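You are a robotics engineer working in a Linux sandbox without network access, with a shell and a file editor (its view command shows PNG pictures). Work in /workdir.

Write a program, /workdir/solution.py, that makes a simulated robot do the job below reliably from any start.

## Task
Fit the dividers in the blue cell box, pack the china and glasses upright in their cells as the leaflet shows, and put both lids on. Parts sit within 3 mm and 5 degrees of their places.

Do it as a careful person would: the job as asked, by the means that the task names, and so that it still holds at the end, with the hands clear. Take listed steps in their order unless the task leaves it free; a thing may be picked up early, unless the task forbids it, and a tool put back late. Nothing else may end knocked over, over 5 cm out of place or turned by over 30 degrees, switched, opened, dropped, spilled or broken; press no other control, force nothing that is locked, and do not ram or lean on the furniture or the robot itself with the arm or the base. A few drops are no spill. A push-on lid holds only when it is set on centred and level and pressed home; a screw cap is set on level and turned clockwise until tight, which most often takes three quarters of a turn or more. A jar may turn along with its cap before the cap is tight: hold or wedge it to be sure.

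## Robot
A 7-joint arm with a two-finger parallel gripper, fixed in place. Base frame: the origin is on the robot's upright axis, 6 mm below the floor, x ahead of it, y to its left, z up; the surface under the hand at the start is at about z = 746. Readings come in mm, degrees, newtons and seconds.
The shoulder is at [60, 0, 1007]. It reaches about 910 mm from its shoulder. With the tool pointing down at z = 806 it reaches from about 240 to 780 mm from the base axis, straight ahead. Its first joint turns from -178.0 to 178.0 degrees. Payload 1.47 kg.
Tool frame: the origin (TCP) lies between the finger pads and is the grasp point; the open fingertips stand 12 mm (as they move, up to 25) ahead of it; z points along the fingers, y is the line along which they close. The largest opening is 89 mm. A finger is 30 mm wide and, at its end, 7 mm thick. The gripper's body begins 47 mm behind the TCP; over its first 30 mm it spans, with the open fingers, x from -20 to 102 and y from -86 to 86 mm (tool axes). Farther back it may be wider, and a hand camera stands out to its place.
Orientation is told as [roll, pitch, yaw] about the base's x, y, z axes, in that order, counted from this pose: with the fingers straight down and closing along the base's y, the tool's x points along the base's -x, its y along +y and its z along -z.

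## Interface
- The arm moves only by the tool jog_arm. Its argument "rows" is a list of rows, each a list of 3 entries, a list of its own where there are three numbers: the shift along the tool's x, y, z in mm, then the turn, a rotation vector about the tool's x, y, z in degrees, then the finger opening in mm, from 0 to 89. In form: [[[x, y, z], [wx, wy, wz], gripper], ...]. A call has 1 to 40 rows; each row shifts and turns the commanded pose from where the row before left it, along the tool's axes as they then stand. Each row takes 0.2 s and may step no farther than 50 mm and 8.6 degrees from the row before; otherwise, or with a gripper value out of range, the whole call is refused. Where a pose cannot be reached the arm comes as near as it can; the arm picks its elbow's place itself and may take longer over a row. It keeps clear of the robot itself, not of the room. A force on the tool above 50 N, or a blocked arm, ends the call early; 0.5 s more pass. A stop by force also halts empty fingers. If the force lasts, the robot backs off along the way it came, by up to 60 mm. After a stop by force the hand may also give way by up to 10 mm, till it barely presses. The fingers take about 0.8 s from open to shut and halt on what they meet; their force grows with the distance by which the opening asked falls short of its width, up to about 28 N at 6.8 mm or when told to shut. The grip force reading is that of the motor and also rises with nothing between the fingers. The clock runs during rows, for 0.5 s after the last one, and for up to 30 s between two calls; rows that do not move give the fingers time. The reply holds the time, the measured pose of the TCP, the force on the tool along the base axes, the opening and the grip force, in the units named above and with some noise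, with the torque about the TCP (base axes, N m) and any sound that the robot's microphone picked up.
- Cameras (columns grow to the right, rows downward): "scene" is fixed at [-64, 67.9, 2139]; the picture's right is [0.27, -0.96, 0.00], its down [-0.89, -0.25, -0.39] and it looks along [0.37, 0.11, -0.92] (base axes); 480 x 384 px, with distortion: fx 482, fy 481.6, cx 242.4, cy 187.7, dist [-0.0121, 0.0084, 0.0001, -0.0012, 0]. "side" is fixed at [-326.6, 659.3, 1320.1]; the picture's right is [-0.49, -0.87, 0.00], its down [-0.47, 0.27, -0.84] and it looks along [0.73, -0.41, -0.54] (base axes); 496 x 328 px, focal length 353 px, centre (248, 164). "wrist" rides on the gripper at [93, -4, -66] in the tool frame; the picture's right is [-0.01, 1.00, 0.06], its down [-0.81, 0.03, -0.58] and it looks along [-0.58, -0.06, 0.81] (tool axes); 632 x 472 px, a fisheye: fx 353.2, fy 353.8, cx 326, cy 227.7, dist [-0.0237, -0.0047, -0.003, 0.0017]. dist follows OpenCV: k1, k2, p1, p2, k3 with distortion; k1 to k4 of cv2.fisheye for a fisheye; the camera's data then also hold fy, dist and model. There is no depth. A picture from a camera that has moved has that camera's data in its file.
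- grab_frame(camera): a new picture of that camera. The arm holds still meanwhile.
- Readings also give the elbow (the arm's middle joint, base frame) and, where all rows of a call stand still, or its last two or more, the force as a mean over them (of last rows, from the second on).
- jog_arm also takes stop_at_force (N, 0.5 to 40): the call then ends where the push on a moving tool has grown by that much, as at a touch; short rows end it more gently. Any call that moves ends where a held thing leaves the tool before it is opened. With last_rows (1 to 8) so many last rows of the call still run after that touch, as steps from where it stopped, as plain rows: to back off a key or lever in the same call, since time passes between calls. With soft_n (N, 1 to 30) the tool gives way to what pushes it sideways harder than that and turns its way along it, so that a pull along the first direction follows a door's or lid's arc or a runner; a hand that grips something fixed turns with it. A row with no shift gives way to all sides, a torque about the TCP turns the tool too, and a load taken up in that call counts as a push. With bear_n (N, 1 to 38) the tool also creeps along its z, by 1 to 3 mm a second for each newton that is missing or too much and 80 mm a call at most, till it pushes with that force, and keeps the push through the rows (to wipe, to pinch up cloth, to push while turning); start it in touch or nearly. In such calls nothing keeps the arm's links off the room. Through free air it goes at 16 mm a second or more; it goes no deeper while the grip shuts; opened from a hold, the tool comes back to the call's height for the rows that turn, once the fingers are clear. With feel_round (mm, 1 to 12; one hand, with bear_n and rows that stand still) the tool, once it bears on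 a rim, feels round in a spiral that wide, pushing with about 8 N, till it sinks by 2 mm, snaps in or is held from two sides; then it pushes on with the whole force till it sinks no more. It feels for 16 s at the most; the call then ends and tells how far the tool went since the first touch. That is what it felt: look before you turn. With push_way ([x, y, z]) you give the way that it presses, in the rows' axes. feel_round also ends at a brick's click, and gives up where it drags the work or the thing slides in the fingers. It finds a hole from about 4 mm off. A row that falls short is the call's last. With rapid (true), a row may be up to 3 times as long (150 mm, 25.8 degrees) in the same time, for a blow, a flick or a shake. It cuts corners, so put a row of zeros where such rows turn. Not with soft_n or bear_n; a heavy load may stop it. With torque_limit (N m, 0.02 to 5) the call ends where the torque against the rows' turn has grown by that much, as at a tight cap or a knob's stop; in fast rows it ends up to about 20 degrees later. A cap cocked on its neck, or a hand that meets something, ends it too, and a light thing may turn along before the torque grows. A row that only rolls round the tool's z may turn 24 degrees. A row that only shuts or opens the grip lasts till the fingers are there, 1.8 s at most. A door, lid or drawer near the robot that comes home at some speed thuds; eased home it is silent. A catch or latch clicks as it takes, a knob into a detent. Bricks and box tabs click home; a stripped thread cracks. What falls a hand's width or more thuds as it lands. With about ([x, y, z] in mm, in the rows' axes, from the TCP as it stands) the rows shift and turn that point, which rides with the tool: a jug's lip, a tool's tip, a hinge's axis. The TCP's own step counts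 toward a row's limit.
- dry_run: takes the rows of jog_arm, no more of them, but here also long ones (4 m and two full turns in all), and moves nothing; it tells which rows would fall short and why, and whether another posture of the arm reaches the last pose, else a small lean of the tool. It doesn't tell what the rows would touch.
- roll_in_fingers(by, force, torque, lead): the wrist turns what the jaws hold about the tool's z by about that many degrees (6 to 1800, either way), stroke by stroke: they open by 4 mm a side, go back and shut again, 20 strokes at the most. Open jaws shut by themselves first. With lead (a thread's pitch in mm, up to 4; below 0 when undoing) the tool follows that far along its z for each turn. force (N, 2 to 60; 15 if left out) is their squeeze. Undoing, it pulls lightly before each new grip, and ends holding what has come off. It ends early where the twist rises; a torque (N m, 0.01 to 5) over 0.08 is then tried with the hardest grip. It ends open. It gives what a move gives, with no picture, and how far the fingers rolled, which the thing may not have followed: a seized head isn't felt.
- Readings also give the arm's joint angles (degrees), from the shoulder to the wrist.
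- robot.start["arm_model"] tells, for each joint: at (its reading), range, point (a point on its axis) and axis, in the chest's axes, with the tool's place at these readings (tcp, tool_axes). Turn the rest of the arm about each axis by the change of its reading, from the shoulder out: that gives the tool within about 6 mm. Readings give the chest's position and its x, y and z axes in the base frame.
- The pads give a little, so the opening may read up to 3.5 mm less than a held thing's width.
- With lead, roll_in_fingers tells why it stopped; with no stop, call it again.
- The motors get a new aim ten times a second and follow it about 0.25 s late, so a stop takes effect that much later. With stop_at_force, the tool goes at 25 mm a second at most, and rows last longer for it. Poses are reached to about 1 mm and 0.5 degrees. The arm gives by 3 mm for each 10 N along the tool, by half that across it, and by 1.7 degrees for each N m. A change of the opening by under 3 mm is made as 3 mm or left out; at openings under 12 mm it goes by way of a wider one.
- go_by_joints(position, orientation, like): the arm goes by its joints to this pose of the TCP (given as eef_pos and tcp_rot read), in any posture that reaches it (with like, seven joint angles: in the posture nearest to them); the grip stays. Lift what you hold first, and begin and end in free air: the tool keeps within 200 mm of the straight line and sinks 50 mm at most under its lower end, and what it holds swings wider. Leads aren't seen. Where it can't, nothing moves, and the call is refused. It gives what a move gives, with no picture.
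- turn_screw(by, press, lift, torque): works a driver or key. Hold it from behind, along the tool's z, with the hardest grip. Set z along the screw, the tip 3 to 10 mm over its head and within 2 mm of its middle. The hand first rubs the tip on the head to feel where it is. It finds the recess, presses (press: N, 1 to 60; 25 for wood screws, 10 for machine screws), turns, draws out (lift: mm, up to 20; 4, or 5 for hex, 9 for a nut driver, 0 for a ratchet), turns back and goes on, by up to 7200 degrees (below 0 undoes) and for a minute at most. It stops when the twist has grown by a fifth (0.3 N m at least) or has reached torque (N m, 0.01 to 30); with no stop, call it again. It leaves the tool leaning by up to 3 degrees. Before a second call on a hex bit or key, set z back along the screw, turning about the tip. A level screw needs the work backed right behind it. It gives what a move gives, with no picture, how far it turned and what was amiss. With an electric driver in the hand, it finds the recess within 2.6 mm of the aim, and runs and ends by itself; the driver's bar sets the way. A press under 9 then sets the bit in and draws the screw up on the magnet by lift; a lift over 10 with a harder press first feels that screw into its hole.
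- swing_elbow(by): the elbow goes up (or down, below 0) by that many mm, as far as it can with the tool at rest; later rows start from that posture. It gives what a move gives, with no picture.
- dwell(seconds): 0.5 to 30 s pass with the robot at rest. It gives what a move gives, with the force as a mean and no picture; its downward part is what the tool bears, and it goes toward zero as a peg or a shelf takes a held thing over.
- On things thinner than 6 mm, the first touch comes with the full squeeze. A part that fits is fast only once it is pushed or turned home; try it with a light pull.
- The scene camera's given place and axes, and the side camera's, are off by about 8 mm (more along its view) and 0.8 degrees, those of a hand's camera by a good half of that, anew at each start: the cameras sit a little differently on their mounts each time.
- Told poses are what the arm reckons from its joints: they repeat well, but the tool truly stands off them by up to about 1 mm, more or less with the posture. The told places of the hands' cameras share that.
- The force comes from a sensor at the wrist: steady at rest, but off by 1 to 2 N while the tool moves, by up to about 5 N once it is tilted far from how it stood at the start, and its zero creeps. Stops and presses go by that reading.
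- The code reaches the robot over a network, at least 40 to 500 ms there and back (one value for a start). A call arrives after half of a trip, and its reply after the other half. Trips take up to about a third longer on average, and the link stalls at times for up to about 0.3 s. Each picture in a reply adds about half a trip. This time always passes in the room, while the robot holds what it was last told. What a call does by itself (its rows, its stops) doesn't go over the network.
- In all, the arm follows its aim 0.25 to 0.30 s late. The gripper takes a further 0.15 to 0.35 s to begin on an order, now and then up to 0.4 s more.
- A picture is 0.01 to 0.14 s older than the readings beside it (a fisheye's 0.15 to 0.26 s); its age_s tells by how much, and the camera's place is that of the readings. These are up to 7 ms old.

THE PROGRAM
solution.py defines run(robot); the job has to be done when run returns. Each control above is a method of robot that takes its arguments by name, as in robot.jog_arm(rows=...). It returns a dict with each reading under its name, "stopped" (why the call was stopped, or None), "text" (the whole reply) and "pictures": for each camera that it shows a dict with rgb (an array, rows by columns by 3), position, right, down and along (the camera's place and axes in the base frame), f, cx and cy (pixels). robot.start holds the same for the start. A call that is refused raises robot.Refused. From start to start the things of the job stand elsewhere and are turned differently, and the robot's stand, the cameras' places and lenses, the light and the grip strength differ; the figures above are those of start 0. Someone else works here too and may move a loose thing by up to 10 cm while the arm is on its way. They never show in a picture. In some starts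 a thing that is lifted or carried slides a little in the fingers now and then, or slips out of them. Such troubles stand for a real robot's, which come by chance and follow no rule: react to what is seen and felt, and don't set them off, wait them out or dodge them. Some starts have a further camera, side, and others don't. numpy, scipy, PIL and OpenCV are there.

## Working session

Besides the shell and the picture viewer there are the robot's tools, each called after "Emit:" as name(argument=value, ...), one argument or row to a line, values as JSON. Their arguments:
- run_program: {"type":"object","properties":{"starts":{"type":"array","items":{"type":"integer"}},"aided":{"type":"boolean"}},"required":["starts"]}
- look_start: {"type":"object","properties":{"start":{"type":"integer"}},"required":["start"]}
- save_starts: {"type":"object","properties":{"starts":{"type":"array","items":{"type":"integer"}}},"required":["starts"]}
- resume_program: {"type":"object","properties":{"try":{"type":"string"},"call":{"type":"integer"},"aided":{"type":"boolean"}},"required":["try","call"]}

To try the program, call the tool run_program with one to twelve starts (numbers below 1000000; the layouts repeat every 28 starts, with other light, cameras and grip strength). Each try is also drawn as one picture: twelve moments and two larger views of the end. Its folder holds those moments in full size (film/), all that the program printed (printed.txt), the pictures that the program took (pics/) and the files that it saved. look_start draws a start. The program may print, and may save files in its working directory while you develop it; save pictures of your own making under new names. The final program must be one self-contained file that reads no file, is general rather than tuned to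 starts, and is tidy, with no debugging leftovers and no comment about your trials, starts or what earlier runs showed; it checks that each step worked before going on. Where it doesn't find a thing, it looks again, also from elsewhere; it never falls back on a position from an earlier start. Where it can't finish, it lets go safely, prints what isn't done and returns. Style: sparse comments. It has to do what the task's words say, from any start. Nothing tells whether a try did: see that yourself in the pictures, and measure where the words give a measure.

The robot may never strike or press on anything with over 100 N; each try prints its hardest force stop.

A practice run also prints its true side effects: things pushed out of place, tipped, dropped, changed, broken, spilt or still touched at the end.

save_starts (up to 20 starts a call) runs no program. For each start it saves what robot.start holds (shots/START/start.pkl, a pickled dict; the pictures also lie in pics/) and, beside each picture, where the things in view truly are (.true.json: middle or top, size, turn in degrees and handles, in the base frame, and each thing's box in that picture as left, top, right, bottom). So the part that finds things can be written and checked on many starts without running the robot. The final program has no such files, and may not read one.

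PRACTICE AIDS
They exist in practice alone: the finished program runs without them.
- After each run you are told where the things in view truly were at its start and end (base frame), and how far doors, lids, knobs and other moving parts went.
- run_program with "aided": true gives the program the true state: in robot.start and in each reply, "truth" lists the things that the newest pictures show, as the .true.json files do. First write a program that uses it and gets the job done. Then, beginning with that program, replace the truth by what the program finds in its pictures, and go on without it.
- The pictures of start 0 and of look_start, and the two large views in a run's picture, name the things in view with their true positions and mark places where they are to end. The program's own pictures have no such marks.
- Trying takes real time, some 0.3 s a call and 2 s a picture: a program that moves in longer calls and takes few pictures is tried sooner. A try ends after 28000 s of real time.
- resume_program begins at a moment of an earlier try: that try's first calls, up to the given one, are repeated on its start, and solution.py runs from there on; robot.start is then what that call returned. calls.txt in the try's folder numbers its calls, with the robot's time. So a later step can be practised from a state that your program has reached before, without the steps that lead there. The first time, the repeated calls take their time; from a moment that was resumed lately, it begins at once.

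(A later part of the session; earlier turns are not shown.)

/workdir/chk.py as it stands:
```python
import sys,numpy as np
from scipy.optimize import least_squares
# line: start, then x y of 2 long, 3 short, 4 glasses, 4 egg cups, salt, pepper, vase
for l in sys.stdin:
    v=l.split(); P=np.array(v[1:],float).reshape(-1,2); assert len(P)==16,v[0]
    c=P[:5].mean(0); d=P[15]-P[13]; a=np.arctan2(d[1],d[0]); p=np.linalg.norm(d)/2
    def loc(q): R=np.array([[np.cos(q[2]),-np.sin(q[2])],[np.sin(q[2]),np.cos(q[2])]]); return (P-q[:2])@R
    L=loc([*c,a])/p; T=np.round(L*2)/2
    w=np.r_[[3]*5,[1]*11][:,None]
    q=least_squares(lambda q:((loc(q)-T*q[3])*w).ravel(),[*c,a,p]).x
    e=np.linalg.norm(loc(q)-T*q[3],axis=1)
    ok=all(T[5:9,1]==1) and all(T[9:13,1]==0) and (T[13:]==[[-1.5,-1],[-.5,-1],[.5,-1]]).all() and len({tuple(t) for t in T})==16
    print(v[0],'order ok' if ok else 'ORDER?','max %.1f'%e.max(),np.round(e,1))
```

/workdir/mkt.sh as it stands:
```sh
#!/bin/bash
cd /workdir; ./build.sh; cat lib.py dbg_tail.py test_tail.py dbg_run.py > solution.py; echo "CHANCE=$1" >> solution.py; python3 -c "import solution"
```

```bash
cd /workdir && cat parts/00_head.py parts/05_hand.py parts/20_shapes.py
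```

```text
"""Packs the china box: dividers, glasses, egg cups, cruets, pot lid, box lid."""
import contextlib
import copy
import functools
import itertools
from dataclasses import dataclass, replace

import cv2
import numpy as np
from scipy import ndimage
from scipy.spatial.transform import Rotation

UP = np.array([0.0, 0.0, 1.0])
HAND_DOWN = np.diag([-1.0, 1.0, -1.0])
ROUGH_TABLE = 742.0


# ---------------------------------------------------------------- geometry

def turn(vector):
    return Rotation.from_rotvec(np.array(vector, float), degrees=True).as_matrix()


def turn_of(matrix):
    return Rotation.from_matrix(matrix).as_rotvec(degrees=True)


def yawed(angle):
    c, s = np.cos(np.radians(angle)), np.sin(np.radians(angle))
    return np.array([[c, -s, 0.0], [s, c, 0.0], [0.0, 0.0, 1.0]])


def heading(angle):
    return yawed(angle)[:, 0]


def bearing(vector):
    return float(np.degrees(np.arctan2(vector[1], vector[0])))


def wrap(angle, period=360.0):
    return (angle + period / 2) % period - period / 2


def norm(vectors):
    return np.linalg.norm(vectors, axis=-1)


def unit(vectors):
    return vectors / (norm(vectors)[..., None] + 1e-12)


def at_height(point, z):
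    return np.array([point[0], point[1], z], float)


def apart(a, b):
    return float(np.hypot(a[0] - b[0], a[1] - b[1]))


def hand_axes(yaw, pitch=0.0):
    """The camera looks along yaw; a positive pitch swings the fingers toward its side."""
    return yawed(yaw) @ turn([0, pitch, 0]) @ HAND_DOWN


def hand_yaw(pose):
    return bearing(pose.R[:, 1]) - 90


@dataclass
class Pose:
    p: np.ndarray
    R: np.ndarray

    def __call__(self, points):
        return np.asarray(points, float) @ self.R.T + self.p

    def __matmul__(self, other):
        return Pose(self(other.p), self.R @ other.R)

    def local(self, points):
        return (np.asarray(points, float) - self.p) @ self.R

    def inverse(self):
        return Pose(-self.p @ self.R, self.R.T)

    def shifted(self, by):
        return Pose(self.p + by, self.R)

    def turned(self, angle):
        return Pose(self.p, self.R @ yawed(angle))

    def nudged(self, step):
        return self @ Pose(np.asarray(step[:3], float), turn(step[3:6]))

    def nudged_about(self, frame, step):
        return frame.nudged(step) @ frame.inverse() @ self

    @property
    def yaw(self):
        return bearing(self.R[:, 0])

    @property
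    def tilt(self):
        return float(np.degrees(np.arccos(np.clip(self.R[2, 2], -1, 1))))


# ---------------------------------------------------------------- the hand

GAPE, TIGHT_GAPE, NARROWEST = 13.0, 6.5, 12.5


@dataclass
class Grip:
    """A grip that is not square serves only to move a thing to where it can be taken squarely."""
    cost: float
    hand: Pose
    width: float
    square: bool = True
    gape: float = GAPE

    @property
    def opening(self):
        return min(self.width + self.gape, 89) if self.width > 10 else NARROWEST


def block_points(low, high, step):
    axes = [np.linspace(a, b, int(np.ceil((b - a) / step)) + 1) for a, b in zip(low, high)]
    return np.stack(np.meshgrid(*axes), -1).reshape(-1, 3)


def tip_reach(gap):
    return float(np.sqrt(55.0 ** 2 - (gap / 2 - 9) ** 2) - 29.8)


def finger_blocks(gap):
    """The fingers as boxes in the tool frame: plate, rib and linkage on either side."""
    tip, inner = tip_reach(gap), gap / 2
    blocks = []
    for half_width, near, far, back, front in ((15, inner, inner + 7.2, tip - 40, tip),
                                               (7, inner, inner + 13.2, tip - 40, tip - 7),
                                               (19, inner, inner + 20, tip - 54, tip - 40),
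                                               (19, inner, inner * 0.7 + 55, -90, tip - 54)):
        blocks.append((np.array([-half_width, near, back]), np.array([half_width, far, front])))
        blocks.append((np.array([-half_width, -far, back]), np.array([half_width, -near, front])))
    return blocks


def hand_blocks(gap):
    return finger_blocks(gap) + [(np.array([-25, -50, -77]), np.array([108, 50, -45])),
                                 (np.array([-50, -55, -220]), np.array([120, 55, -77]))]


def distance_to(blocks, points):
    low, high = np.array(blocks).transpose(1, 0, 2)[:, :, None]
    return float(np.min(norm(points - np.clip(points, low, high)), initial=99.0))


def lowest(hand, gap):
    return min(hand(np.where(hand.R[2] > 0, low, high))[2] for low, high in hand_blocks(gap))


def kept_over(hand, gap, z):
    return hand.shifted(UP * max(0.0, z - lowest(hand, gap)))


def backed(hand):
    """The hand's pose drawn a little upward along its pads."""
    return hand.shifted(25 * unit(UP - hand.R[2, 1] * hand.R[:, 1]))


def pinch(point, R, depth, width):
    """The hand's pose with that point between the pads, depth behind their tips."""
    return Pose(point + R[:, 2] * (depth - tip_reach(width)), R)


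# ---------------------------------------------------------------- the kit, in mm at scale 1

PITCH, COLUMNS = 54.0, (-1.5, -0.5, 0.5, 1.5)
RACK_FLOOR, RACK_TOP = 6.0, 19.0
SIDES = (-1, 1)


def rim_sides(half, z, margin):
    """The four sides of a level rectangle: ends and outward way of each."""
    for axis in (0, 1):
        for sign in SIDES:
            out, along = sign * np.eye(3)[axis], np.eye(3)[1 - axis] * (half[1 - axis] - margin)
            middle = out * half[axis] + UP * z
            yield middle - along, middle + along, out


def rim_points(*rims):
    return np.concatenate([line(a, b, out, step=6).points for half, z in rims for a, b, out in rim_sides(half, z, 0)])


class Box:
    """x runs along the labelled front, y to the back."""
    name = "box"
    outer, inner, half = (113.45, 86.45), (105.85, 78.9), (116.7, 89.7)
    height, shoulder, floor = 46.5, 26.0, 5.0

    def __init__(self, open_grooves=True):
        self.open_grooves = open_grooves

    def edges(self, eye):
        parts = []
        for a, b, out in rim_sides(self.outer, self.height, 4):
            lean = (eye - a) @ out / (eye[2] - a[2])
            if lean < -0.22:
                parts.append(line(a, b, out))
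            elif lean < -0.02:
                parts.append(line(a, b, out, FALLING))
            elif lean > 0.15:
                parts.append(line(at_height(a, self.shoulder), at_height(b, self.shoulder), out, FALLING))
        for a, b, out in rim_sides(self.inner, self.height - 1, 4):
            lean = (eye - a) @ out / (eye[2] - a[2])
            if lean < 0.4:
                parts.append(line(a, b, out, RISING))
            if lean < -0.25 and self.open_grooves:
                along = unit(b - a)
                for place in (-0.5, 0.5) if out[0] else (-1, 0, 1):
                    top = (a + b) / 2 + along * place * PITCH
                    parts.append(line(top - 8 * UP, top - 34 * UP, along, DARK_LINE))
        return join(parts)

    def hull(self):
        return rim_points((self.inner, self.height), (self.outer, self.height), (self.half, self.shoulder),
                          (self.half, 0))


class Lid:
    """x runs along the handle."""
    name = "box lid"
    half, height = (117.0, 90.1), 60.0
    width, turns, play = 15.2, (0,), (4, 3, 4, 5, 5, 3)
    bar, bar_bottom, bar_top = (48.0, 7.6), 78.1, 86.7
    foot = (63.5, 11.6)

    def edges(self, eye):
        parts = []
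        for a, b, out in rim_sides(self.half, self.height, 4):
            z = 0 if (eye - a) @ out > 0 else self.height
            parts.append(line(at_height(a, z), at_height(b, z), out))
        for a, b, out in rim_sides(self.bar, self.bar_top, 8):
            if out[1]:
                z = self.bar_bottom + 1 if (eye - a) @ out > 0 else self.bar_top - 1
                parts.append(line(at_height(a, z), at_height(b, z), out, FALLING))
        for a, b, out in rim_sides(self.foot, self.height + 0.7, 2):
            if out[0] and (a - eye) @ out < 0.4 * (eye[2] - a[2]):
                parts.append(line(a, b, out, FALLING, 1.5))
                for sign in SIDES:
                    corner = (a + b) / 2 + [0, sign * self.foot[1], 0]
                    parts.append(line(corner - 2 * out, corner - 12 * out, [0, sign, 0], FALLING, 2))
        return join(parts)

    def hull(self):
        return rim_points((self.half, 0), (self.half, self.height / 2), (self.half, self.height),
                          ((80, 50), self.height), (self.bar, self.bar_top))

    def grips(self, pose, scale, azimuth):
        middle, width = UP * (self.bar_bottom + self.bar_top) / 2 * scale, self.width * scale
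        for flip, pitch, roll in itertools.product((0, 180), range(0, 41, 8), range(-48, 49, 6)):
            hand = pinch(middle, turn([roll, 0, 0]) @ hand_axes(flip, pitch), 13, width)
            hand = kept_over(hand, width + GAPE, self.height * scale + 4)
            yield Grip(pitch + 6 * abs(roll), pose @ hand, width, roll == 0 and pose.tilt < 1)


class Divider:
    """x runs along it; notches are the slots that open upward."""
    height, taper = 42.0, (3.5, 10.0)
    width, turns = 4.0, (0, 180)

    def __init__(self, name, length, holds, notches=()):
        self.name, self.end, self.holds, self.notches = name, length / 2, holds, notches
        self.half = (self.end, self.width / 2)

    def top(self, eye):
        end = self.end - self.taper[0]
        stops = sorted([-end, end] + [x + 4 * sign for x in self.notches for sign in SIDES])
        return join([line([a + 2, y, self.height], [b - 2, y, self.height], [0, y, 0],
                          FALLING if y * eye[1] > 0.2 * eye[2] else STEP)
                     for a, b in zip(stops[::2], stops[1::2]) for y in (-2, 2)])

    def ends(self, eye):
        """The edges that tell its place lengthwise."""
        (dx, dz), near = self.taper, 2 * np.sign(eye[1]) * np.eye(3)[1]
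        across = np.array([0, 0.8, 0])
        parts = []
        for sign in SIDES:
            corners = np.array([[0, 0, self.height], [self.end - dx, 0, self.height], [self.end, 0, self.height - dz],
                                [self.end, 0, dz], [self.end - dx, 0, 0]]) * [sign, 1, 1]
            outs = sign * unit(np.cross(np.diff(corners, axis=0), [0, 1, 0]))
            shown = np.sum((eye - corners[1:]) * outs, 1) > 0
            for k in (1, 2, 3):
                if shown[k - 1] and not shown[k]:
                    parts.append(line(corners[k] - across, corners[k] + across, outs[k - 1] + outs[k], step=0.7))
                if abs(eye[1]) > 0.2 * eye[2]:
                    parts.append(line(corners[k] + near, corners[k + 1] + near, outs[k], step=3)[1:-1])
            for x in self.notches:
                mouth = np.array([x + 4 * sign, 0, self.height])
                parts.append(line(mouth - across, mouth + across, [-sign, 0, 0], FALLING))
        return join(parts)

    def edges(self, eye):
        return join([self.top(eye), self.ends(eye)])

    def hull(self):
        return block_points((-self.end, -2, 0), (self.end, 2, self.height), 9)

    def grips(self, pose, scale, azimuth):
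        for flip, x, pitch in itertools.product((0, 180), self.holds, range(0, 33, 8)):
            point = pose(np.array([x, 0, self.height]) * scale)
            hand = pinch(point, pose.R @ hand_axes(flip, pitch), 18, self.width)
            yield Grip(pitch + abs(x) / 2, hand, self.width * scale)


@dataclass(eq=False)
class Turned:
    """A piece turned about z.

    profile and circles hold (radius, height) pairs: its outline, and the circles by which it is spotted.
    red and yellow bound its tint at the height belly. The fingertips go down to the height hold.
    """
    name: str
    profile: list
    circles: list
    belly: float
    red: tuple
    yellow: tuple
    hold: float
    mouth: float = 0.0
    rings: tuple = ()
    crown: tuple = (-1,)
    play: tuple = (3, 0, 4, 2, 5, 0)
    turns = range(0, 360, 15)

    def __post_init__(self):
        self.profile = np.array(self.profile, float)
        self.height, self.half = self.profile[-1, 1], (self.profile[:, 0].max(),) * 2
        self.width = 2 * self.radius(np.linspace(self.hold + 2, self.height, 20)).max()

    def radius(self, z):
        return np.interp(z, self.profile[:, 1], self.profile[:, 0], left=-1, right=-1)

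    def _pierces(self, points, eye, distances):
        path = points[:, None] + unit(eye - points)[:, None] * distances[:, None]
        return (norm(path[..., :2]) < self.radius(path[..., 2]) - 0.1).any(1)

    def edges(self, eye):
        parts = [circle(r, z) for r, z in self.profile[:-1]]
        distance, facing = np.hypot(eye[0], eye[1]) + 1e-6, bearing(eye)
        for (r0, z0), (r1, z1) in zip(self.profile, self.profile[1:]):
            cosine = (r0 + (r1 - r0) / (z1 - z0) * (eye[2] - z0)) / distance
            if abs(cosine) < 1 and z1 - z0 > 2.5:
                for sign in SIDES:
                    out = heading(facing + sign * np.degrees(np.arccos(cosine)))
                    parts.append(line(out * r0 + UP * z0, out * r1 + UP * z1, out, step=2.5)[1:])
        steps = np.r_[0.7, 1.5, 3, 5, np.arange(8, 80, 4)]
        outline = join(parts)
        outline = outline[~self._pierces(outline.points, eye, np.r_[steps, -steps])]
        rings = [circle(self.radius(z), z) for z in (*self.rings, self.height)]
        if self.mouth and eye[2] > self.height:
            rings.append(circle(self.mouth, self.height))
            rings[-1].look[:] = RISING
        rings = join(rings)
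        return join([outline, rings[~self._pierces(rings.points, eye, steps)]])

    def hull(self):
        return np.concatenate([circle(self.radius(z), z).points[::2]
                               for z in np.linspace(0, self.height, int(self.height / 6) + 2)])

    def lying(self, slope=0.0):
        """Its pose on its side, with the top toward x and the middle over the origin."""
        R = turn([0, 90 + slope, 0])
        return Pose(np.array([-self.height / 2, 0, -(hull_of(self) @ R[2]).min()]), R)

    def grips(self, pose, scale, azimuth):
        return self._upright_grips(pose, scale, azimuth) if pose.tilt < 20 else self._lying_grips(pose, scale)

    def _upright_grips(self, pose, scale, azimuth):
        depth, width = (self.height - self.hold) * scale, self.width * scale
        for twist, pitch in itertools.product(range(45, 316, 15), range(0, 57, 8)):
            if pitch == 0 or abs(twist - 180) <= 45:
                hand = pinch(pose(UP * self.height * scale), hand_axes(azimuth + twist, pitch), depth, width)
                hand = kept_over(hand, width, pose.p[2] + 11.5 * scale)
                yield Grip(pitch + abs(twist - 180) / 40, hand, width, pitch < 20 and pose.tilt < 1)
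        # At the end of the arm's reach only the pads' far corners get past the axis.
        for past, pitch in itertools.product((20, 15, 11, 8, 5, 3), (44, 48, 52)):
            corner = pose(UP * (self.height + self.hold) / 2 * scale) + past * heading(azimuth)
            R = hand_axes(azimuth + 180, pitch)
            hand = Pose(corner - R @ [15, 0, tip_reach(width)], R)
            yield Grip(300 - 10 * past, kept_over(hand, width, pose.p[2] + 4), width, False)

    def _lying_grips(self, pose, scale):
        """The more the fingers lean toward the foot, the better it can be stood up."""
        cloud = pose(hull_of(self) * scale)
        heights = (self.height - 14, self.belly, self.height - 6, 3)
        for z, side, pitch, deep in itertools.product(heights, SIDES, range(-16, 57, 8), (14, 9, 5)):
            point, width = pose(UP * z * scale), 2 * scale * self.radius(np.linspace(z - 15, z + 15, 31)).max()
            hand = pinch(point, hand_axes(bearing(side * pose.R[:, 2]), side * pitch), deep, width)
            hand = kept_over(hand, width, cloud[:, 2].min() + 3)
            x, _, depth = hand.local(point) - UP * tip_reach(width)
            if abs(x) < 9 and depth < -4 and distance_to(hand_blocks(width + TIGHT_GAPE), hand.local(cloud)) > 1:
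                yield Grip(3 * abs(pitch - 48) + abs(z - heights[0]) + 10 * (14 - deep), hand, width, False)
        if abs(pose.tilt - 90) < 10:
            R, length = hand_axes(bearing(pose.R[:, 2]) + 90), self.height * scale
            for flip, x in itertools.product((0, 180), (0, -4, 4, -8, 8)):
                hand = pinch(pose(UP * length / 2) + R[:, 0] * x, yawed(flip) @ R, 12, length)
                yield Grip(350 + 10 * abs(x), hand, length, False)


@functools.lru_cache(maxsize=None)
def hull_of(shape):
    return shape.hull()


LID = Lid()
LONG = Divider("long divider", 219.4, holds=(0, -27, 27, -54, 54), notches=(-PITCH, 0, PITCH))
SHORT = Divider("short divider", 165.6, holds=(0, -52, 52))
GLASS = Turned("glass", [(19.2, 0), (19.2, 1.1), (6, 4), (3.6, 7), (3.6, 31), (7, 35), (13.9, 41.5), (17, 53.9),
                         (18.2, 74.2)],
               circles=[(19.3, 4), (17, 74)], belly=55, red=(0.35, 3), yellow=(-1.2, 0.45), hold=56, mouth=16.3)
EGG_CUP = Turned("egg cup", [(18.8, 0), (19.2, 1.9), (9, 6), (7.5, 9), (7.5, 18), (11, 23), (17.8, 31.6), (19.8, 42),
                             (20.3, 60.9)],
                 circles=[(19.3, 4), (19, 59)], belly=42, red=(-0.13, 0.07), yellow=(-0.18, 0.04), hold=46.5,
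                 mouth=17.6, rings=(51.7, 57.6))
SALT = Turned("salt shaker", [(18, 0), (19.7, 2.7), (19, 27.3), (17.2, 38.8), (14.6, 50.5), (14.8, 64), (7.5, 70.4)],
              circles=[(20, 4), (19, 24), (14.8, 59)], belly=18, red=(-0.5, 0.15), yellow=(-1.2, -0.12), hold=52.5,
              rings=(50.5, 64), crown=(2, -1))
PEPPER = replace(SALT, name="pepper shaker", red=(-0.06, 0.24), yellow=(-0.03, 0.4))
VASE = Turned("vase", [(14.2, 0), (19.6, 12.6), (19.1, 30.1), (9.8, 50.5), (9.6, 67.8), (12.4, 74.7)],
              circles=[(19.3, 24), (10.5, 74)], belly=25, red=(-3, -0.17), yellow=(-0.1, 0.6), hold=57, mouth=9.8)
POT = Turned("pot", [(17, 0), (19.8, 3.6), (20.2, 56)],
             circles=[(20, 4), (18.5, 59)], belly=30, red=(0, 0.55), yellow=(0.35, 3), hold=45.5, mouth=17.1)
POT_LID = Turned("pot lid", [(13.5, 0), (16, 5.7), (20.1, 5.8), (20.2, 7.9), (4.5, 11.5), (4.5, 13.5), (7.4, 19.5),
                             (6.8, 22.3)],
                 circles=[(20.3, 4), (7, 24)], belly=7, red=(-0.12, 0.45), yellow=(0.08, 3), hold=13.5,
                 crown=(3,), play=(3, 0, 3, 0, 0, 0))
POT_LID_SEAT = 49.5


class Above:
    """The part of a shape that at this pose stands over the height z."""

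    def __init__(self, shape, pose, scale, z):
        self.shape, self.up, self.limit = shape, pose.R[2], (z - pose.p[2]) / scale

    def edges(self, eye):
        edges = self.shape.edges(eye)
        heights = edges.points @ self.up
        return edges[heights >= min(self.limit, np.percentile(heights, 70))]


class Fingers:
    """The outer edges of the fingertips, in the tool frame."""

    def __init__(self, gap):
        y, tip = gap / 2 + 7, tip_reach(gap)
        self.sides = join([line([15, k * y, tip - 4], [15, k * y, tip - 16], [0, k, 0], RISING, 1) for k in SIDES])

    def edges(self, eye):
        return self.sides


class Crown:
    """The circles of a piece that show from over its cell."""

    def __init__(self, shape):
        self.rims = join([circle(*shape.profile[k]) for k in shape.crown])

    def edges(self, eye):
        return self.rims
```

```bash
cd /workdir && cat parts/50_arm.py; cat mk.sh build.sh; ls -la final* chk.py t6*.py mkt.sh 2>&1; ls runs
```

```text
# ---------------------------------------------------------------- the arm

BENT, STRETCHED = 36.0, 29.0


class Trouble(Exception):
    """A step cannot be done."""


    """The thing at hand is not where it was thought to be."""


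class Kinematics:
    def __init__(self, start):
        model, chest = start["arm_model"], np.array(start["chest position"], float)
        self.zero = np.array(model["at"], float)
        self.limits = np.array(model["range"], float)
        self.points = np.array(model["point"], float) + chest
        self.axes = unit(np.array(model["axis"], float))
        self.tool = Pose(np.array(model["tcp"], float) + chest, np.array(model["tool_axes"], float).T)
        self.shoulder = self.points[0]

    def forward(self, joints):
        turns = Rotation.from_rotvec(self.axes * (joints - self.zero)[:, None], degrees=True).as_matrix()
        R, p, points, axes = np.eye(3), np.zeros(3), [], []
        for point, axis, step in zip(self.points, self.axes, turns):
            points.append(R @ point + p)
            axes.append(R @ axis)
            p, R = p + R @ (point - step @ point), R @ step
        return Pose(p, R) @ self.tool, np.array(points), np.array(axes)

    def solve(self, pose, bend=BENT):
        """Joints for the pose with the elbow up and still bent, or None."""
        azimuth = bearing(pose.p - self.shoulder)
        joints = np.array([azimuth, 15, 0, 95, 0, 60, wrap(azimuth - bearing(pose.R[:, 1]) - 90)])
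        free = [0, 1, 3, 4, 5, 6]
        for _ in range(25):
            tool, points, axes = self.forward(joints)
            error = np.r_[pose.p - tool.p, 300 * np.radians(turn_of(pose.R @ tool.R.T))]
            if norm(error) < 0.5:
                joints[6] = wrap(joints[6])
                inside = np.all((joints > self.limits[:, 0] + 8) & (joints < self.limits[:, 1] - 8))
                return joints if inside and bend < joints[3] < 165 and abs(joints[5]) > 10 else None
            jacobian = np.c_[np.cross(axes, tool.p - points), 300 * axes].T[:, free]
            step = np.degrees(np.linalg.solve(jacobian.T @ jacobian + 50 * np.eye(6), jacobian.T @ error))
            joints[free] += step * min(1.0, 25 / np.abs(step).max())
        return None


class Arm:
    def __init__(self, robot):
        self.robot = robot
        self.kinematics = Kinematics(robot.start)
        self.shoulder = self.kinematics.shoulder
        self.mount = np.zeros(6)
        self.opening, self.gripping = 89.0, False
        self._read(robot.start)
        self.aim = self.pose
        self.bracket = self.pose.inverse() @ View(robot.start["pictures"]["wrist"]).told

    def _read(self, reply):
        self.pose = Pose(np.array(reply["eef_pos"], float),
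                         Rotation.from_euler("xyz", reply["tcp_rot"], degrees=True).as_matrix() @ HAND_DOWN)
        self.gap = float(reply["finger_gap"])
        self.force = np.array(reply.get("mean force", reply["force"]), float)
        self.joints = np.array(reply["joint angles"], float)
        self.stopped = reply["stopped"] or ""

    @property
    def camera(self):
        return self.bracket.nudged(self.mount)

    @property
    def askew(self):
        return abs(self.joints[2]) > 30 or self.joints[5] < 0

    def reaches(self, *poses, bend=BENT):
        return all(apart(pose.p, self.shoulder) > 240 and 25 < self.polar(pose)[3] < 335
                   and self.kinematics.solve(pose, bend) is not None for pose in poses)

    def look(self):
        picture = self.robot.grab_frame(camera="wrist")["pictures"]["wrist"]
        return View(picture, self.mount, self.pose, self.gap)

    def centre_camera(self, views):
        """Shifts the camera's seat sideways till it shows the fingers where they are."""
        offsets = []
        for view in map(copy.copy, views):
            view.remount(self.mount)
            view.clear = np.ones_like(view.clear)
            found = fit([view], Fingers(view.gap), view.hand, 1, [0, 1, 0, 0, 0, 0], (9, 9, 9), 0.05)
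            offsets.append(view.hand.local(found.pose.p))
        note("centre", np.median(offsets, 0), np.std(offsets, 0))
        self.mount[:3] -= np.median(offsets, 0) @ self.camera.R

    def move(self, *poses, opening=None, step=40.0, spin=8.0, rest=0, **options):
        """Straight moves through the poses; False if the robot stopped short."""
        if opening is not None:
            self.opening = float(np.clip(opening, 0, 89))
        rows, here = [], self.aim
        for pose in poses:
            shift, swing = pose.p - here.p, turn_of(here.R.T @ pose.R)
            n = max(1, int(np.ceil(max(norm(shift) / step, norm(swing) / spin))))
            rows += [[(shift / n @ here.R @ turn(swing * k / n)).tolist(), (swing / n).tolist(), self.opening]
                     for k in range(n)]
            here = pose
        rows += [[[0, 0, 0], [0, 0, 0], self.opening]] * rest
        for first in range(0, len(rows), 40):
            self._read(self.robot.jog_arm(rows=rows[first:first + 40], **options))
            if self.stopped:
                break
        error = np.r_[here.local(self.pose.p), turn_of(here.R.T @ self.pose.R)]
        arrived = not self.stopped and norm(error[:3]) < 6 and norm(error[3:]) < 2
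        self.aim = here.nudged(error / 2) if arrived else self.pose
        if self.gripping and "left the tool" in self.stopped:
            self._read(self.robot.dwell(seconds=1.5))
        if self.gripping and self.gap < 0.7:
            self.gripping = False
            raise Gone
        return arrived

    def settle(self, pose, points, **options):
        """Moves to the pose and corrects till these points of the tool frame are true to it."""
        for _ in range(3):
            if not self.move(pose, rest=1, **options):
                return False
            if norm((self.pose(points) - pose(points))[:, :2]).max() < 0.6:
                break
        return True

    def close(self):
        self.gripping = True
        self.move(opening=0, rest=3)

    def open(self, opening):
        self.gripping = False
        self.move(opening=opening, rest=3)

    def around(self, radius, azimuth, z):
        return at_height(self.shoulder + radius * heading(azimuth), z)

    def polar(self, pose):
        azimuth, yaw = bearing(pose.p - self.shoulder), hand_yaw(pose)
        return np.r_[apart(pose.p, self.shoulder), azimuth, pose.p[2], (yaw - azimuth) % 360,
                     turn_of(yawed(-yaw) @ pose.R @ HAND_DOWN)]

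    def swing(self, start, end):
        """Poses from start to end round the shoulder, the wrist turning the way that its stops allow."""
        a, b = self.polar(start), self.polar(end)
        change = b - a
        way = norm([change[0], np.radians(change[1]) * max(a[0], b[0]), change[2]])
        count = int(max(way / 39, (abs(change[1] + change[3]) + norm(change[4:])) / 7.9)) + 1
        return [Pose(self.around(radius, azimuth, z), yawed(azimuth + twist) @ turn(lean) @ HAND_DOWN)
                for radius, azimuth, z, twist, *lean in np.linspace(a, b, count + 1)[1:]]

    def unfold(self, pose):
        """Goes to the pose by the joints, ending with the elbow up."""
        angles = Rotation.from_matrix(pose.R @ HAND_DOWN).as_euler("xyz", degrees=True)
        try:
            self._read(self.robot.go_by_joints(position=pose.p.tolist(), orientation=angles.tolist(),
                                               like=self.kinematics.solve(pose).tolist()))
        except self.robot.Refused as refusal:
            note("WARN refused", refusal)
            return False
        self.aim = self.pose
        return True

    def eye_on(self, target, twist, pitch, distance):
        """The hand's pose that has the target in the free middle of the picture."""
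        R = hand_axes(bearing(target - self.shoulder) + twist, pitch)
        return Pose(target - R @ (self.camera.p + turn([0, -23, 0]) @ UP * distance), R)

    def vantage(self, eye, target):
        """A pose within reach that has the camera at eye, or nearer the shoulder, and the target in view."""
        present = self.polar(self.aim)[3]
        for inward in range(0, 400, 40):
            at = eye - inward * heading(bearing(eye - self.shoulder))
            options = []
            for twist, pitch in itertools.product(range(50, 311, 20), range(-20, 61, 10)):
                R = hand_axes(bearing(at - self.shoulder) + twist, pitch)
                x, y, z = unit(target - at) @ R
                off = np.hypot((np.degrees(np.arctan2(-x, z)) - 23) / 10, np.degrees(np.arcsin(y)) / 25)
                if off < 1:
                    options.append((off + abs(twist - present) / 200 + max(pitch - 20, 0) / 15,
                                    Pose(at - R @ self.camera.p, R)))
            for _, pose in sorted(options, key=lambda option: option[0]):
                if self.reaches(pose):
                    return pose
        raise Trouble("no place to look from")


#!/bin/bash
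cd /workdir; ./build.sh; cat lib.py dbg_tail.py dbg_run.py > solution.py; python3 -c "import solution"
#!/bin/bash
cd /workdir; cat parts/*.py > ${1:-lib.py}
ls: cannot access 'chk.py': No such file or directory
ls: cannot access 'mkt.sh': No such file or directory
-rw-r--r-- 1 agent agent 86424 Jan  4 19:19 final_029.py
-rw-r--r-- 1 agent agent   646 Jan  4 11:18 t6.py
002_start1
004_start0
005_start0
006_start56
006_start57
006_start58
006_start59
007_start0
008_start0
009_start0
009_start1
009_start10
009_start11
009_start2
009_start3
009_start4
009_start5
009_start6
009_start7
009_start8
009_start9
010_start13
010_start5
011_start0
012_start28
012_start29
012_start30
012_start31
012_start32
012_start33
013_start29
013_start33
014_start30
014_start33
015_start34
015_start37
015_start41
015_start43
016_start35
016_start36
016_start38
016_start39
016_start40
016_start42
017_start36
017_start37
017_start40
017_start44
017_start45
017_start46
017_start47
017_start48
018_start36
018_start49
018_start50
019_start36
019_start51
019_start52
019_start53
019_start54
019_start55
020_start66
020_start67
020_start69
020_start82
020_start84
020_start85
020_start86
020_start87
020_start88
020_start89
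021_start100
021_start101
021_start102
021_start89
021_start90
021_start91
021_start93
021_start96
021_start98
021_start99
022_start102
022_start103
022_start104
022_start105
022_start106
022_start107
022_start108
022_start109
023_start110
023_start111
024_start112
024_start113
024_start114
024_start115
024_start116
024_start117
024_start118
024_start119
024_start120
024_start121
024_start122
024_start123
025_start103
025_start113
025_start115
025_start123
026_start103
026_start113
026_start115
026_start123
027_start112
027_start114
027_start118
027_start120
028_start124
028_start125
028_start126
028_start127
028_start128
028_start129
028_start130
028_start131
028_start132
028_start133
028_start134
028_start135
029_start136
029_start137
029_start138
029_start139
029_start140
029_start141
029_start142
029_start143
029_start144
029_start145
029_start146
029_start147
030_start145
030_start146
031_start146
032_start146
033_start146
034_start146
035_start146
036_start146
037_start145
038_start145
039_start145
```

```bash
cd /workdir && ls -la | head -100; ls runs/029_start136 runs/028_start124 runs/030_start145 | head -60; cat dbg_tail.py dbg_run.py; cat ed.py; cat solution.py | head -30; df -h /workdir | tail -1
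```

```text
total 488
drwxr-xr-x  12 agent agent  4096 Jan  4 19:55 .
drwxr-xr-x  22 root  root   4096 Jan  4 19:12 ..
-rwxr-xr-x   1 agent agent    55 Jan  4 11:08 build.sh
-rw-r--r--   1 agent agent   232 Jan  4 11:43 dbg_run.py
-rw-r--r--   1 agent agent   226 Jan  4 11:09 dbg_snap.py
-rw-r--r--   1 agent agent  2073 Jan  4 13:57 dbg_tail.py
-rw-r--r--   1 agent agent  5251 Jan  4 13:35 dv.py
-rw-r--r--   1 agent agent  1742 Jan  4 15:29 e1.py
-rw-r--r--   1 agent agent   308 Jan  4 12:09 ed.py
-rw-r--r--   1 agent agent  1282 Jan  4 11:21 extra.json
-rw-r--r--   1 agent agent 86424 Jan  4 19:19 final_029.py
-rw-r--r--   1 agent agent   270 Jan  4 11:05 ld.py
-rw-r--r--   1 agent agent 88411 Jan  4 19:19 lib.py
-rwxr-xr-x   1 agent agent   115 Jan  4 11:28 mk.sh
-rw-r--r--   1 agent agent   732 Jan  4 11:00 mont.py
-rwxr-xr-x   1 agent agent   371 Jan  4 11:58 mv.sh
drwxr-xr-x   2 agent agent  4096 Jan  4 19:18 parts
drwxr-xr-x   2 agent agent  4096 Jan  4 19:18 parts_024
drwxr-xr-x   2 agent agent  4096 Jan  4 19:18 parts_028
drwxr-xr-x   2 agent agent  4096 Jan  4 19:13 parts_old
drwxr-xr-x   2 agent agent  4096 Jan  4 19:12 pics
-rw-r--r--   1 agent agent  1786 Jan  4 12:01 refine.py
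drwxr-xr-x 152 agent agent  4096 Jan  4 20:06 runs
-rw-r--r--   1 agent agent   387 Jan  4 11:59 sh2.py
drwxr-xr-x  42 agent agent  4096 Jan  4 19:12 shots
-rw-r--r--   1 agent agent   483 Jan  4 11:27 show.py
-rw-r--r--   1 agent agent   426 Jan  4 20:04 solution.py
drwxr-xr-x   2 agent agent  4096 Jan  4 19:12 src
-rw-r--r--   1 agent agent   669 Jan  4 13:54 st.py
drwxr-xr-x   3 agent agent  4096 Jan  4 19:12 start0
-rw-r--r--   1 agent agent  1825 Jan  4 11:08 t1.py
-rw-r--r--   1 agent agent   890 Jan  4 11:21 t10.py
-rw-r--r--   1 agent agent   541 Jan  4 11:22 t11.py
-rw-r--r--   1 agent agent   714 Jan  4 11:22 t12.py
-rw-r--r--   1 agent agent  1080 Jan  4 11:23 t13.py
-rw-r--r--   1 agent agent   744 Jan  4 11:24 t14.py
-rw-r--r--   1 agent agent   657 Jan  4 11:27 t15.py
-rw-r--r--   1 agent agent  1581 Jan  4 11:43 t16.py
-rw-r--r--   1 agent agent   824 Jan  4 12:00 t17.py
-rw-r--r--   1 agent agent  1309 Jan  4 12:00 t18.py
-rw-r--r--   1 agent agent   987 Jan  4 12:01 t19.py
-rw-r--r--   1 agent agent   895 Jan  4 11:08 t2.py
-rw-r--r--   1 agent agent  1716 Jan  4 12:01 t20.py
-rw-r--r--   1 agent agent   185 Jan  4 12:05 t21.py
-rw-r--r--   1 agent agent  1168 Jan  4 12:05 t22.py
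-rw-r--r--   1 agent agent   504 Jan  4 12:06 t23.py
-rw-r--r--   1 agent agent  1003 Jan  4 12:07 t24.py
-rw-r--r--   1 agent agent   981 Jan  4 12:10 t25.py
-rw-r--r--   1 agent agent   803 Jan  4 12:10 t26.py
-rw-r--r--   1 agent agent   929 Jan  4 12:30 t27.py
-rw-r--r--   1 agent agent   818 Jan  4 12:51 t28.py
-rw-r--r--   1 agent agent   458 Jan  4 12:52 t29.py
-rw-r--r--   1 agent agent  2148 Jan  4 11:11 t3.py
-rw-r--r--   1 agent agent   579 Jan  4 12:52 t30.py
-rw-r--r--   1 agent agent  1224 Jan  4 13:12 t31.py
-rw-r--r--   1 agent agent  1046 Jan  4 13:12 t32.py
-rw-r--r--   1 agent agent   621 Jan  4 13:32 t33.py
-rw-r--r--   1 agent agent  2121 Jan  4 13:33 t34.py
-rw-r--r--   1 agent agent  1570 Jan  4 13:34 t35.py
-rw-r--r--   1 agent agent   669 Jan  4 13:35 t36.py
-rw-r--r--   1 agent agent   616 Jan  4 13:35 t37.py
-rw-r--r--   1 agent agent   741 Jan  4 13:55 t38.py
-rw-r--r--   1 agent agent  1032 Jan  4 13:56 t39.py
-rw-r--r--   1 agent agent  1059 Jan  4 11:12 t4.py
-rw-r--r--   1 agent agent  2962 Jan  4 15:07 t40.py
-rw-r--r--   1 agent agent  1199 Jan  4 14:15 t41.py
-rw-r--r--   1 agent agent   726 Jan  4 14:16 t42.py
-rw-r--r--   1 agent agent   610 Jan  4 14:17 t43.py
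-rw-r--r--   1 agent agent   549 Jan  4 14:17 t44.py
-rw-r--r--   1 agent agent   408 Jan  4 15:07 t45.py
-rw-r--r--   1 agent agent   114 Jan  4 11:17 t5.py
-rw-r--r--   1 agent agent   646 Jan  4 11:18 t6.py
-rw-r--r--   1 agent agent  1098 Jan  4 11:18 t7.py
-rw-r--r--   1 agent agent   790 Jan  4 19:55 t70.py
-rw-r--r--   1 agent agent  1478 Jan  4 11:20 t8.py
-rw-r--r--   1 agent agent  2254 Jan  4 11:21 t9.py
-rw-r--r--   1 agent agent   452 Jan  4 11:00 tr.py
drwxr-xr-x   2 agent agent  4096 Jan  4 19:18 v
-rw-r--r--   1 agent agent   465 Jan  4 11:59 zm.py
runs/028_start124:

runs/029_start136:

runs/030_start145:
calls.txt
film
film.png
k005.pkl
k008.pkl
k011.pkl
k014.pkl
k017.pkl
k020.pkl
k023.pkl
k028.pkl
k031.pkl
k034.pkl
k037.pkl
k040.pkl
k045.pkl
k048.pkl
k052.pkl
k055.pkl
k058.pkl
k061.pkl
k064.pkl
k068.pkl
k071.pkl
k075.pkl
k087.pkl
k090.pkl
k093.pkl
k096.pkl
k100.pkl
k103.pkl
k107.pkl
k116.pkl
k119.pkl
k122.pkl
k125.pkl
k129.pkl
k132.pkl
k136.pkl
k146.pkl
k149.pkl
k152.pkl
k155.pkl
k159.pkl
k162.pkl
k166.pkl
k175.pkl
k180.pkl
k183.pkl
k186.pkl
k190.pkl
k193.pkl
k197.pkl
k206.pkl
k209.pkl

import pickle
def note(*a):
    def f(x):
        if isinstance(x,(float,np.floating)): return f'{x:.2f}'
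        if isinstance(x,np.ndarray): return '['+' '.join(f'{v:.1f}' for v in x.ravel())+']'
        return str(x)
    with open('log.txt','a') as o: o.write(f'#{_n[0]} '+' '.join(map(f,a))+'\n')
_n=[0]
def _look(self):
    r=self.robot.grab_frame(camera='wrist'); p=dict(r['pictures']['wrist']); _n[0]+=1; p['truth']=r.get('truth'); _truth(_bench[0],r)
    p.update(eef=self.reply['eef_pos'],rot=self.reply['tcp_rot'],gap=self.gap,q=self.joints,mount=self.mount)
    b=_bench[0]
    p['state']=dict(scale=b.scale,level=b.level,white=b.white,things=[(t.shape.name,t.pose.p,t.pose.R,t.packed,t is b.held) for t in b.things],grip=b.hold and (b.hold.p,b.hold.R),rack=b.rack,fixtures=b.fixtures,todo=len(b.todo),corners=b.corners,leaflet=b.leaflet)
    pickle.dump(p,open(f'k{_n[0]:03d}.pkl','wb'))
    return View(p,self.mount,self.pose,self.gap)
Arm.look=_look
_bench=[None]; _init=Bench.__init__
def _binit(self,robot): _bench[0]=self; _init(self,robot)
Bench.__init__=_binit
_rd=Arm._read
def _read(self,reply):
    _rd(self,reply); self.reply=reply
    if reply is not self.robot.start: _n[0]+=1
    with open('moves.txt','a') as o: o.write(f"#{_n[0]} t={reply['t']} {reply['eef_pos']} {reply['tcp_rot']} F={self.force.round(1).tolist()} T={reply['wrist_torque']} gap={self.gap} gf={reply['grip_force']} q={self.joints.round().tolist()} {reply['stopped'] or ''} {[l for l in reply['text'].splitlines() if 'sound' in l or 'heard' in l or 'short' in l] or ''}\n")
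Arm._read=_read

def _truth(b,reply):
    for t in reply.get('truth') or []:
        m=np.array(t.get('centre',[0,0,0]),float)
        if apart(m,b.arm.pose.p)<12 or apart(m,(b.arm.pose@b.arm.camera).p)<12:
            note('truth',t.get('name'),m,b.arm.pose.local(m),b.box and b.box.pose.local(m),t.get('tilt'))
_op=Arm.open
def _open(self,o):
    if 'truth' in self.robot.start: note('before'); self.look()
    _op(self,o)
    if 'truth' in self.robot.start: note('opened'); self.look()
Arm.open=_open
_run=run
def run(robot):
    pickle.dump(robot.start, open('start.pkl', 'wb'))
    _run(robot)
    for l in open('log.txt'):
        if any(w in l for w in ('GONE','SLI','NOT F','TROUBLE','REGRASP','WARN')): print(l.rstrip()[:150])

def sub(p,*pairs):
    s=open(p).read()
    for a,b in zip(pairs[::2],pairs[1::2]):
        assert s.count(a)==1,(p,a,s.count(a))
        s=s.replace(a,b)
    open(p,'w').write(s)
def cut(p,a,b,new):
    s=open(p).read(); i=s.index(a); j=s.index(b,i) if b else len(s)
    open(p,'w').write(s[:i]+new+s[j:])
import pickle
def run(robot):
    print(robot.start["text"][:160].replace("\n"," "))
    r=robot.grab_frame(camera="wrist"); p=dict(r['pictures']['wrist'])
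    p.update(eef=robot.start['eef_pos'],rot=robot.start['tcp_rot'],gap=robot.start['finger_gap'])
    pickle.dump(p,open('frame.pkl','wb'))
    for t in r.get('truth') or []:
        if 'divider' in t['name']: print({k:v for k,v in t.items() if k not in('box','size')})
/dev/vda        252G  3.4G   78G   5% /
```

```bash
cd /workdir && cat parts/*.py | grep -v 'note(' > /tmp/a.py; diff /tmp/a.py final_029.py | head -60
```

```text
1115c1115
<         except self.robot.Refused as refusal:
---
>         except self.robot.Refused:
```

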